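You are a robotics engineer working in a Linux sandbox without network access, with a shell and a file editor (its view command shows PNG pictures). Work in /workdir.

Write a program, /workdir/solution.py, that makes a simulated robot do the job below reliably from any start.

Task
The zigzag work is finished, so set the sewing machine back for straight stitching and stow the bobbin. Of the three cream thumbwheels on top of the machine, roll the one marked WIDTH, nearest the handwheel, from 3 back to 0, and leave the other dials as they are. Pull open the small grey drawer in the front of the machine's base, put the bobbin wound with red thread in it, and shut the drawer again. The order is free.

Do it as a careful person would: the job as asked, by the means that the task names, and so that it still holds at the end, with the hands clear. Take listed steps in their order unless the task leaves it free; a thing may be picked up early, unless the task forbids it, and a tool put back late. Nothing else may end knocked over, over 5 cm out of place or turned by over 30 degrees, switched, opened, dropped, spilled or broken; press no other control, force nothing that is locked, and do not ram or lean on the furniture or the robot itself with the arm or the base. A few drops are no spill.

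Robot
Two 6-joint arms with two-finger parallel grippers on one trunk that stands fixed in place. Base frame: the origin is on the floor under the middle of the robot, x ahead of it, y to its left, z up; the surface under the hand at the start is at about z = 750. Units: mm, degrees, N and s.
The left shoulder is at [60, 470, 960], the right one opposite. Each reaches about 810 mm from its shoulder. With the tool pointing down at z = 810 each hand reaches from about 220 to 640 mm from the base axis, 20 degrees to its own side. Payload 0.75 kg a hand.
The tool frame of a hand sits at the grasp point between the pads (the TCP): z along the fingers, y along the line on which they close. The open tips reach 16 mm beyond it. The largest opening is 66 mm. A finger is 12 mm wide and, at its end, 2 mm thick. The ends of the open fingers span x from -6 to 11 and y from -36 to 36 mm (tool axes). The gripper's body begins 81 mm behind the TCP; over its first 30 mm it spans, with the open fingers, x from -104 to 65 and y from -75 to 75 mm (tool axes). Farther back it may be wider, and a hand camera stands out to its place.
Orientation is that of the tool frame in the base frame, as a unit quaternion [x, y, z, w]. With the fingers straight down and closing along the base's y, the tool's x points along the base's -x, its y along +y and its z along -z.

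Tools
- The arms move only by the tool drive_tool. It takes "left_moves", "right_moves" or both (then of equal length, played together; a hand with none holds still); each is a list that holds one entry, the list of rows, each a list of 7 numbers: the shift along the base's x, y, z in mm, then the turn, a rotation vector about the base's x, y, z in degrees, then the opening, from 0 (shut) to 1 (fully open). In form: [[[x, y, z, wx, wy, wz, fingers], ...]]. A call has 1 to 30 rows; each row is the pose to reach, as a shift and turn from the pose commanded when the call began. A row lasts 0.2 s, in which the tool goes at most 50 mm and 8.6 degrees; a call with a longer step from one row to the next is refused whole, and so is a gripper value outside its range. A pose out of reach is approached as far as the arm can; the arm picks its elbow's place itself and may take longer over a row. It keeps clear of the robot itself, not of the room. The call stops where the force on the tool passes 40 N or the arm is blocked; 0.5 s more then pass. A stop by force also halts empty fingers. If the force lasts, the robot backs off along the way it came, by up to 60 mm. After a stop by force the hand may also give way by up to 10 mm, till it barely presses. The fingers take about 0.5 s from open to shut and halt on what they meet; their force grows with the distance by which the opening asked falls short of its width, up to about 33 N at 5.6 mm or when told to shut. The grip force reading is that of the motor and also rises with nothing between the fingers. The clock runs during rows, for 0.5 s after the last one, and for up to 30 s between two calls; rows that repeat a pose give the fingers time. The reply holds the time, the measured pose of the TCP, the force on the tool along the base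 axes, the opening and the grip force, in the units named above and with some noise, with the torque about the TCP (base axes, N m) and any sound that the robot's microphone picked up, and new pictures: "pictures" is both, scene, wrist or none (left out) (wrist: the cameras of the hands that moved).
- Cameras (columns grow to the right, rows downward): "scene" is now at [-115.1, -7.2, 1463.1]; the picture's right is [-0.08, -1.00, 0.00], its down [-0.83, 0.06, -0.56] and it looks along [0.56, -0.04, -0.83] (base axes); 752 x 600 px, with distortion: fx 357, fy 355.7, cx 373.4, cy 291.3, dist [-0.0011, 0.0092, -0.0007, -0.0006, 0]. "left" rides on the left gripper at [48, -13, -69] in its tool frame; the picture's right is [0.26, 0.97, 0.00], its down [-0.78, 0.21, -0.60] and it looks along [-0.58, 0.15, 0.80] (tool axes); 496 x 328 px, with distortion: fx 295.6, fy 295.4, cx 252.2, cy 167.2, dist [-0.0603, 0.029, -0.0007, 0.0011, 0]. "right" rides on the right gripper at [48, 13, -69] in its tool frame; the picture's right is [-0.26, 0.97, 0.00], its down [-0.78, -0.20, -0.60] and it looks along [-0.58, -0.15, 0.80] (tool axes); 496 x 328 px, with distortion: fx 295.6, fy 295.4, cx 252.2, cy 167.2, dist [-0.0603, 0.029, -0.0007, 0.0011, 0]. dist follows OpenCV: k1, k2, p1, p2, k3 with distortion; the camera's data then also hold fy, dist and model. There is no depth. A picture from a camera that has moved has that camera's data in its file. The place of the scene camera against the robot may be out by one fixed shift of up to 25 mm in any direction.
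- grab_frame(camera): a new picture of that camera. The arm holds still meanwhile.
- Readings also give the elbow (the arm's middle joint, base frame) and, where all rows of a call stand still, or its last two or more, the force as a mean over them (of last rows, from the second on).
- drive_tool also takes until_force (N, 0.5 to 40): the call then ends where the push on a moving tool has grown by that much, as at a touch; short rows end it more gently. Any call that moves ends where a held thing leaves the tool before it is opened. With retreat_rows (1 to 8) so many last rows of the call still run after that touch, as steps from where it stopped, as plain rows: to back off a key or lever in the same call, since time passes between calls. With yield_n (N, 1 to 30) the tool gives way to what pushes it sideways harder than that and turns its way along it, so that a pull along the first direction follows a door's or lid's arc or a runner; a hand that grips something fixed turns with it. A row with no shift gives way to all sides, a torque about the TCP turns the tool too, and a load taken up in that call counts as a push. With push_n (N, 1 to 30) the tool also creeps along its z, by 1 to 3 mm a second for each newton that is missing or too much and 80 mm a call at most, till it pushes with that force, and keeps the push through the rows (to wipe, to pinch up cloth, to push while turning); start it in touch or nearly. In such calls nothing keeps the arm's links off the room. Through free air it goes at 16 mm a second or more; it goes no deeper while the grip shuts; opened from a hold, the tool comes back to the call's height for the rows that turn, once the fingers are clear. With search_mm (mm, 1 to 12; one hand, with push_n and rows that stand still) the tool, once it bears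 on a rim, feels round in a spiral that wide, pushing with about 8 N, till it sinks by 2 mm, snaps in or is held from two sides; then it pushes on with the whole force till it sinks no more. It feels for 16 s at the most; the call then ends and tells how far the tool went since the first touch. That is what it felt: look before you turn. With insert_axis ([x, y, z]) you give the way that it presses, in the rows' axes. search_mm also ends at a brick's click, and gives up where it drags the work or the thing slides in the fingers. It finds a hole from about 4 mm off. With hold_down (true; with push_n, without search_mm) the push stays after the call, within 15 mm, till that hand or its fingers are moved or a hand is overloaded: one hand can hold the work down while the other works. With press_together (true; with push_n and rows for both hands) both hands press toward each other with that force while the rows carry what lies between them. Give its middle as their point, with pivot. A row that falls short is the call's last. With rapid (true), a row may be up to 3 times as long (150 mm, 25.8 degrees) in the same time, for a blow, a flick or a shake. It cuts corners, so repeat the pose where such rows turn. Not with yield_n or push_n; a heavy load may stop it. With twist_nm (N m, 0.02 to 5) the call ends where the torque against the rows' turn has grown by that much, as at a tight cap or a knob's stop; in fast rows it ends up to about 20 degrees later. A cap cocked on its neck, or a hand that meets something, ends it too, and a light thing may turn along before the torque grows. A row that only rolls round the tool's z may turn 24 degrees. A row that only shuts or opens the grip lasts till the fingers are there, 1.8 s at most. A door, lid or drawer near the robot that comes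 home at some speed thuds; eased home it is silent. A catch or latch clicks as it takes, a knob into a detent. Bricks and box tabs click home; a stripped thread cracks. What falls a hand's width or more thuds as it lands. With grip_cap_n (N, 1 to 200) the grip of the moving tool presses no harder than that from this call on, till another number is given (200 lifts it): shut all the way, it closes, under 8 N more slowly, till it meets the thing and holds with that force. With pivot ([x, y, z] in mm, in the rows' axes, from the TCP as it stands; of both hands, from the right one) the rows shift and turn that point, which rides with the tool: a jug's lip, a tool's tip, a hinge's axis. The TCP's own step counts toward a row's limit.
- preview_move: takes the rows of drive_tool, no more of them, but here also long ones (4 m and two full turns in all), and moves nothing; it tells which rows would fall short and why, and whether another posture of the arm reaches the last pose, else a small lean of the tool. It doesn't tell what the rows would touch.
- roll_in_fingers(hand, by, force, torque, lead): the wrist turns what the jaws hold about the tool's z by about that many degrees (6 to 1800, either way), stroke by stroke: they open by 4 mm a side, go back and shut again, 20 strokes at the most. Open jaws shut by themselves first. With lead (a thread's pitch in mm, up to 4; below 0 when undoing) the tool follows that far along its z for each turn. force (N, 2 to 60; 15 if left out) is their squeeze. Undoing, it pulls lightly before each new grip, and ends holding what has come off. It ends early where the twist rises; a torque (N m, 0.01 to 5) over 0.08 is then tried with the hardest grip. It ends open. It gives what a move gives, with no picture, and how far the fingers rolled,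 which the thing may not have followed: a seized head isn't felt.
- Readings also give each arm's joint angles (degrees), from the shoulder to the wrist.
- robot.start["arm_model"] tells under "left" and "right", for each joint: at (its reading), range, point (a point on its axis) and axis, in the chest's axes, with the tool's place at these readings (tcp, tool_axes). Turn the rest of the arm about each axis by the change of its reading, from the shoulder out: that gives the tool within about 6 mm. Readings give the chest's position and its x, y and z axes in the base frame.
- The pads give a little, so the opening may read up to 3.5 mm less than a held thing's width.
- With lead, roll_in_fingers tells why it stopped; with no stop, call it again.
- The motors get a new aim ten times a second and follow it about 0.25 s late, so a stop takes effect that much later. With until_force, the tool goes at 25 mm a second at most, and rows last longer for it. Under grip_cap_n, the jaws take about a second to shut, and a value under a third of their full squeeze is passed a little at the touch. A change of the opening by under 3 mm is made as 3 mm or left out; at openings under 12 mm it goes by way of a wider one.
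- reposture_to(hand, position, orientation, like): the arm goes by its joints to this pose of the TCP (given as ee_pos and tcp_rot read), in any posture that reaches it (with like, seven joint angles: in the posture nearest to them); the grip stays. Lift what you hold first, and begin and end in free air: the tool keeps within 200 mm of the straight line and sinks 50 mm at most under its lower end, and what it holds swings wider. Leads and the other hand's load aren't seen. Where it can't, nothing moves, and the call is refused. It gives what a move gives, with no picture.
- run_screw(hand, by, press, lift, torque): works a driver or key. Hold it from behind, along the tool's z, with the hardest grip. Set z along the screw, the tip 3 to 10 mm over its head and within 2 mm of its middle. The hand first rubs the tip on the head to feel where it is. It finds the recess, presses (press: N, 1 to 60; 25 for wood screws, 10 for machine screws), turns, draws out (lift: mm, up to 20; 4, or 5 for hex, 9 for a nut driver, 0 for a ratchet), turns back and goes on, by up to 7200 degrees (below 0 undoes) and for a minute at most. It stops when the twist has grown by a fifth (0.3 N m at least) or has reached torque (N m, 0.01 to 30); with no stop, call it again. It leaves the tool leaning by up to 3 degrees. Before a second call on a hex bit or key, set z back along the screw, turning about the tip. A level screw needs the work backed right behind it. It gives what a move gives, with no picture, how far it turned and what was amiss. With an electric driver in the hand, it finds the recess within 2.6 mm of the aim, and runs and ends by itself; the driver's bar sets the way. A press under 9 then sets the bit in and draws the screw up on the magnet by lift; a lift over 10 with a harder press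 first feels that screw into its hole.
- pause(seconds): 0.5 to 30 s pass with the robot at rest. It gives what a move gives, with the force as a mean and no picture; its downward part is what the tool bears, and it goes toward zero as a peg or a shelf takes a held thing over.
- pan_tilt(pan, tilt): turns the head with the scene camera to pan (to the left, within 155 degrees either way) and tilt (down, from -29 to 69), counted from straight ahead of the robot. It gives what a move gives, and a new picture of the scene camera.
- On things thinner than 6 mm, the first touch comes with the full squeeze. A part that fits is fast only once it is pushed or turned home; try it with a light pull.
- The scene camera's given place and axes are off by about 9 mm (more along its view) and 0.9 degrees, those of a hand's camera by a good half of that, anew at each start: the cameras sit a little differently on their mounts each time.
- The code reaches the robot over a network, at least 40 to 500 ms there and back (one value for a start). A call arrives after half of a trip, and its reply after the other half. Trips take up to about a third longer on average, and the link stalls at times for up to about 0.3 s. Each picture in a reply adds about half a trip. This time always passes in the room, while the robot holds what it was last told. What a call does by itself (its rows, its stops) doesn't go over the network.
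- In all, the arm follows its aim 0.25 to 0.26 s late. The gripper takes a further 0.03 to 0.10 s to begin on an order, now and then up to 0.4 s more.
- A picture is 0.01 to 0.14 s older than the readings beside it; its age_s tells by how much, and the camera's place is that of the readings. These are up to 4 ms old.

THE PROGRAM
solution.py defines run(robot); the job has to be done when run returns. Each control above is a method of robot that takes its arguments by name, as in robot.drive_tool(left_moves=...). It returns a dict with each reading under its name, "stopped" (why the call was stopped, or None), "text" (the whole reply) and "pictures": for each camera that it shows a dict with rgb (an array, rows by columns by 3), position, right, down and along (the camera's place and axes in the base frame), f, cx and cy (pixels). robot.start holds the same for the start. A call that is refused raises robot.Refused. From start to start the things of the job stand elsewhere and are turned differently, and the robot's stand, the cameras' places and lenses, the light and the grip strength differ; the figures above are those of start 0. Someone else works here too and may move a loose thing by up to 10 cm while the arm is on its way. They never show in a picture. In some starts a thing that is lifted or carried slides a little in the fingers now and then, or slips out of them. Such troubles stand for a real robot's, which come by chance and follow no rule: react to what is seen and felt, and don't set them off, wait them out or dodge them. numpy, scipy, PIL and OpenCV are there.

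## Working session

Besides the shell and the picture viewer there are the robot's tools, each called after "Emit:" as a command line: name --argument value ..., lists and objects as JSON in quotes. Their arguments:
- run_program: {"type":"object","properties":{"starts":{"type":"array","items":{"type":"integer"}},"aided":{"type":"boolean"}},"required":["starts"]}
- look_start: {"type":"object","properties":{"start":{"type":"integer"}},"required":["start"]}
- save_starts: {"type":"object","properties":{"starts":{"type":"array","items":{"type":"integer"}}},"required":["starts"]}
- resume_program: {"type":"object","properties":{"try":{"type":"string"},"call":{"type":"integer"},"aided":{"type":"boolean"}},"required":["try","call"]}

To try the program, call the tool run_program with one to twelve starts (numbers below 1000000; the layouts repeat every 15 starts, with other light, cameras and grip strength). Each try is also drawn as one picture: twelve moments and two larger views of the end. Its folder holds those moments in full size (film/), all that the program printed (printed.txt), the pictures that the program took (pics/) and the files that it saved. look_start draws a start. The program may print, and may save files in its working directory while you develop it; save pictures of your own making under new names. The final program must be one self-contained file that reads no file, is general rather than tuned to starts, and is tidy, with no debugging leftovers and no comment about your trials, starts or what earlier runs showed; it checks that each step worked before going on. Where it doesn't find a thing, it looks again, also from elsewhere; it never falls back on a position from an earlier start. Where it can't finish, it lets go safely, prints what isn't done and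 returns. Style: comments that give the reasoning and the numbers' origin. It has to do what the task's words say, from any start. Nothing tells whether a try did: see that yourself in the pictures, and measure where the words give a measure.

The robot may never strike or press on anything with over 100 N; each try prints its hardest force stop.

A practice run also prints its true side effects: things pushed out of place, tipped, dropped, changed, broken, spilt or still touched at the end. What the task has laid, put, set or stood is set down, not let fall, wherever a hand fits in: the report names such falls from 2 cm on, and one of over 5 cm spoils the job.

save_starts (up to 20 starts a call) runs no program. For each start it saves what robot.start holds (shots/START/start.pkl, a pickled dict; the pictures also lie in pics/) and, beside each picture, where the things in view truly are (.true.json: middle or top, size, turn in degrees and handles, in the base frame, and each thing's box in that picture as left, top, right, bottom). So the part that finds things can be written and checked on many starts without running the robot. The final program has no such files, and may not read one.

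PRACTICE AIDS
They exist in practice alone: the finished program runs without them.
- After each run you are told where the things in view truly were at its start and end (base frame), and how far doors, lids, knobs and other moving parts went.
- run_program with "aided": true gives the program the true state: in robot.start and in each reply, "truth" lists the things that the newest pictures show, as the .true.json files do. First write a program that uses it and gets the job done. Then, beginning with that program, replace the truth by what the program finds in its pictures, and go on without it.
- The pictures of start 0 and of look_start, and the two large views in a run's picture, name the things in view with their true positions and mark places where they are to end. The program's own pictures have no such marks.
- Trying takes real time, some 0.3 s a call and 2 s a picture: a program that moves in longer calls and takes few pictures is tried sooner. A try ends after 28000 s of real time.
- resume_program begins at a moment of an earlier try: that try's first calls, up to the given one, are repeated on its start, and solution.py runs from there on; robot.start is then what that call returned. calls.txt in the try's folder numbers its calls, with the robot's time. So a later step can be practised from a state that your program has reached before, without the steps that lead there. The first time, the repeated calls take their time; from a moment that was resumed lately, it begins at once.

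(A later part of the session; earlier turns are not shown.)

```bash
cd /workdir/dev && cat logwrap.py faults.py plan.py nt.sh sm.sh cl.py sh.py rp.py; ls /workdir /workdir/tries 2>/dev/null | head -80
```

```text
import pickle, sys, traceback
np.set_printoptions(precision=1, suppress=True, linewidth=200)
NOTES = []
class Log:
    def __init__(s, robot):
        s.r = robot; s.start = robot.start; s.Refused = robot.Refused; s.items = [('start', {}, robot.start)]
    def __getattr__(s, name):
        f = getattr(s.r, name)
        def g(**kw):
            out = f(**kw); s.items.append((name, kw, out))
            extra = [l for l in out['text'].split('\n') if l.startswith('heard') or 'out of reach' in l or 'short by' in l]
            if extra or out.get('stopped'): note('!!', extra, out.get('stopped'))
            return out
        return g
def note(*a):
    NOTES.append('%3d ' % (len(LOG.items) - 1) + ' '.join(str(x) for x in a))
def tr(r):
    out = []
    for t in r.get('truth') or []:
        if t['name'] in ('stitch width dial', 'accessory drawer') and 'now' in t: out.append('%s=%s' % (t['name'][-4:], t['now']))
        if t['name'] == 'bobbin' and not (t['yaw'] == -90 and t['centre'][2] in (776, 814)) and t['centre'][0] < 630: out.append('bob=%s t%s' % (t['centre'], t['tilt']))
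    return ' '.join(out)
def wrap(cls, name, after):
    f = getattr(cls, name) if isinstance(cls, type) else cls[name]
    def g(*a, **k):
        try: out = f(*a, **k)
        except Trouble as e:
            note(name, 'TROUBLE', e); raise
        after(out, *a, **k); return out
    if isinstance(cls, type): setattr(cls, name, g)
    else: cls[name] = g
SHOTS = []
SCORE = [0]
_ntn = np.nan_to_num
def ntn(x, **k):
    y = _ntn(x, **k)
    if not k: SCORE[0] = y.max()
    return y
np.nan_to_num = ntn
wrap(Picture, 'find', lambda o, s, ol, p, span, *a, **k: (note('  find', len(ol), span, 'agree %.2f n %d' % o[1:]), SHOTS.append((len(LOG.items) - 1, 'find', len(ol), p.R, p.t, o[0].R, o[0].t, s.free))))
wrap(Hand, 'locate', lambda o, s, pic, ol, fr, *a, **k: note('  locate', s.side[0], None if o is None else (o.t, o.t - fr.t, 'tip', o.inverse()(s.tip), 'skew', turn_vector(s.skew)), tr(s.reply)))
wrap(Hand, 'reach', lambda o, s, tip, axes, *a, **k: note('  reach', s.side[0], tip, 'err', s.tip - tip, 'F', s.reply[s.side + '_wrist_force'], 'gap', s.gap))
_shift = Hand.shift
def shift(s, by, *a, **k):
    t0 = s.pose.t
    try: _shift(s, by, *a, **k)
    finally: note('      shift', s.side[0], by, 'miss', s.pose.t - t0 - by, 'tip', s.tip, 'F', s.reply[s.side + '_wrist_force'], 'q4', s.reply[s.side + '_joint angles'][3::3], 'push' if k.get('push') is not None else '')
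Hand.shift = shift
wrap(Hand, 'set_gap', lambda o, s, *a, **k: note('  gap', a, s.gap, s.reply[s.side + '_finger_force']))
wrap(globals(), 'wheel_angle', lambda o, pic, m: (note('wheel_angle', o, tr(LOG.items[-1][2])), SHOTS.append((len(LOG.items) - 1, 'wheel', 0, m.R, m.t, o, None, pic.free))))
wrap(globals(), 'find_bobbin', lambda o, pic, g, *a, **k: (note('find_bobbin', o, a, 'score %.2f' % SCORE[0], tr(LOG.items[-1][2])), SHOTS.append((len(LOG.items) - 1, 'bobbin', (a, k), g.R, g.t, o, None, pic.free))))
for _n in [n for n, f in vars(Job).items() if callable(f) and n not in ('__init__', 'axes', 'nearer_hand', 'scene_views', 'table_views', 'resight', 'bearing')]:
    wrap(Job, _n, lambda o, s, *a, _n=_n, **k: note('==', _n, o if not isinstance(o, (Frame, tuple)) or _n == 'spot_bobbin' else '', 'pulled %.1f' % s.pulled, 't', LOG.items[-1][2].get('t')) if _n != 'pick_axes' else note('== pick_axes', o[:, 0], o[:, 2]))
_run = run
def run(robot):
    global LOG
    LOG = Log(robot); NOTES.clear(); SHOTS.clear()
    try: _run(LOG)
    finally:
        pickle.dump(LOG.items, open('log.pkl', 'wb')); open('notes.txt', 'w').write('\n'.join(NOTES) + '\n')
        pickle.dump([s[:-1] + (np.packbits(s[-1]),) for s in SHOTS], open('shots.pkl', 'wb'))

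# ---- practice only: injected faults
_carry = Job.carry
def carry(s, hand, seat, axes):
    if not FAULTS: return _carry(s, hand, seat, axes)
    kind, *arg = FAULTS.pop(0); note('#### FAULT', kind, arg)
    x, y, _ = s.machine.inverse()(hand.tip)
    hand.reach(hand.tip + 18 * Z, hand.pose.R, 8, 10)
    if kind == 'move':
        ax = s.pick_axes(hand, vec(*arg, 0))
        hand.reach(s.machine((x, max(y, 330), 25)), hand.pose.R, 10, 15)
        hand.reach(s.machine((arg[0], max(arg[1], 330), 25)), ax, 10, 15)
        hand.reach(s.machine((*arg, 22)), ax, 4, 15)
        hand.reach(s.machine((*arg, 8)), ax, 3, 5)
        hand.set_gap(36); hand.reach(hand.tip + 40 * Z, ax, 14, 8); s.parted_at = None
    else:
        hand.reach(s.machine((-157, y, 22)), hand.pose.R, 10, 15)
        hand.reach(s.machine((-157, max(arg[1], 145), 25)), axes, 10, 15)
        hand.reach(s.machine((-157, max(arg[1], 145), arg[2])), axes, 10, 15)
        hand.reach(s.machine(arg), axes, 6, 15)
        s.parted_at = s.machine.inverse()(hand.tip)
        if kind == 'slip': hand.set_gap(30); hand.set_gap(0, 15)
    raise Trouble('injected')
Job.carry = carry
_fb = find_bobbin
def find_bobbin(pic, *a, **k):
    if BLIND and pic.rgb.shape[0] > 400: return None
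    return _fb(pic, *a, **k)
_run2 = run
def run(robot):
    global FAULTS, BLIND
    b = [t for t in robot.start['truth'] if t['name'] == 'bobbin' and t['centre'][2] == 756][0]['centre']
    FAULTS, BLIND = PLAN[(int(b[0]), int(b[1]))]; FAULTS = list(FAULTS)
    _run2(robot)
PLAN = {(399,322): ([('move',-40,235),('move',55,450),('move',-160,300),('move',-130,195)], False),
        (435,315): ([('slip',-157,200,22),('hold',-157,145,70),('slip',-157,145,70),('slip',-135,30,70)], False),
        (455,368): ([('slip',-157,145,45)], True),
        (453,279): ([('move',30,470),('slip',-150,100,72),('hold',-132,0,70)], False)}
#!/bin/sh
d=$(ls -d /workdir/runs/$1 /workdir/runs/$1_* 2>/dev/null | head -1)
sed 's/array(\(\[[^]]*\]\))/\1/g; s/  */ /g' $d/notes.txt
#!/bin/sh
# summary of a batch
for d in /workdir/runs/$1_*; do r=$(basename $d); echo "--- $r $(cat $d/printed.txt | tr '\n' ' ' | cut -c1-300)"; ./nt.sh $r | grep -e TROUBLE -e '!!' -e 'find_bobbin' -e wheel_angle -e 'locate . None' | grep -v 'joints allow' | sed 's/((-20, 50), (220, 600))/head/; s/((68, 0), (40, 52), False)/drawer/; s/(\[[^]]*\], (45, 45), /hand /' | cut -c1-170; done
# least clearance of the gripper model along the logged moves (readings, so some mm off)
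import pickle,sys,glob
for f in ('p1_vision.py','p2_model.py','p3_hand.py','p4_job.py'): exec(open('/workdir/dev/'+f).read())
from scipy.spatial.transform import Slerp
def gripper(g):
    P={'finger':[p for s in (-1,1) for x0,x1 in ((-0.6,-26),(9.3,26)) for p in np.linspace((x0,s*(g/2+1.5),16),(x1,s*(g/2+27),-42),8)[2:]],
       'rail':[*itertools.product((-24,24),(-77,-40,0,40,77),(-76,-98))],'cam':[*itertools.product((65,),(-25,25),(-60,-80))],
       'bracket':[*itertools.product((-108,),(-30,30),(-98,-140))],'wrist':[*itertools.product((-35,35),(-35,35),(-150,-200,-250))]}
    return {k:np.array(v,float) for k,v in P.items()}
lim=float(sys.argv[2]) if len(sys.argv)>2 else 12
for f in sorted(glob.glob('/workdir/runs/%s*/log.pkl'%sys.argv[1])):
    L=pickle.load(open(f,'rb')); print(f.split('/')[-2])
    d=[t for t in L[0][2]['truth'] if t['name']=='stitch width dial'][0]['centre']; org=vec(d[0]+41,d[1]+93,750); pull=0
    prev=L[0][2]
    for i,(n,kw,r) in enumerate(L):
        if 'left_ee_pos' not in r: continue
        for t in r.get('truth') or []:
            if t['name']=='accessory drawer' and 'now' in t: pull=t['now']
        h=HANDLE_SHUT-pull*X
        B={'machine':MACHINE_BOXES[:4]+org,'drawer':np.array([[h+(17,-65,-22),h+(20,65,23)],[h+(20,56,-22),h+(140,60,12.4)],[h+(20,-60,-22),h+(140,-56,12.4)]])+org,'plate':ROBOT_PLATE,'table':np.array([[(0,-2000,0),(2000,2000,750)]])}
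        for s in ('left','right'):
            a,b=np.array(prev[s+'_ee_pos']),np.array(r[s+'_ee_pos'])
            if np.linalg.norm(a-b)<1: continue
            sl=Slerp([0,1],Rotation.from_quat([prev[s+'_tcp_rot'],r[s+'_tcp_rot']]))
            best=(1e9,)
            G=gripper(r[s+'_opening'])
            for u in np.linspace(0.05,1,20):
                F=Frame(sl(u).as_matrix(),a+u*(b-a))
                for k,P in G.items():
                    for kb,bb in B.items():
                        if k=='finger' and kb=='table': continue
                        best=min(best,(round(room(F(P),bb),1),k,kb,round(u,2)))
            if best[0]<lim: print('   ',i,s,best[0],best[1],best[2],best[3],np.round(b-org))
        prev=r
from dv import *
exec(open('p2_model.py').read())
run=sys.argv[1]; lo,hi=int(sys.argv[2]),int(sys.argv[3]); ims=[];lab=[]
OL={len(o):o for o in (MACHINE,WHEEL,HANDLE,OPEN_DRAWER,BOBBIN)}
for s in shots(run):
    if not lo<=s['i']<=hi: continue
    if s['kind']=='find' and s['arg'] in OL: im=draw(s['pic'],OL[s['arg']],s['out'],1)
    else:
        im=(255*(s['pic'].rgb[...,::-1]/255)**.7).astype(np.uint8).copy()
        if s['kind']=='bobbin' and s['out'] is not None: cv2.circle(im,tuple(s['pic'].project(s['pose'](s['out']+6*Z)).astype(int).tolist()),28,(255,0,255),1)
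    if s['cam']=='scene': im=im[100:428,100:596].copy()
    ims.append(im); lab.append('%d %s %s'%(s['i'],s['kind'],s['out'] if s['kind']!='find' else ''))
mont(ims,'../v/a.png',int(sys.argv[4]) if len(sys.argv)>4 else 3,float(sys.argv[5]) if len(sys.argv)>5 else 1,lab)
from dv import *
L=log(sys.argv[1]); side=sys.argv[4]
for i in range(int(sys.argv[2]),int(sys.argv[3])+1):
    n,kw,r=L[i]
    mv=kw.get(side+'_moves')
    print(i,n,np.array(mv[0][-1]) if mv else '',len(mv[0]) if mv else '', 't',r.get('t'),'pos',r.get(side+'_ee_pos'),'q',r.get(side+'_joint angles'),'F',r.get(side+'_wrist_force'))
    print('     ',[l for l in r['text'].split('\n') if not l.startswith(('left_','right_','chest','head pan','t:','truth'))][:4])
/workdir:
dev
pics
runs
shots
solution.py
start0
v
```

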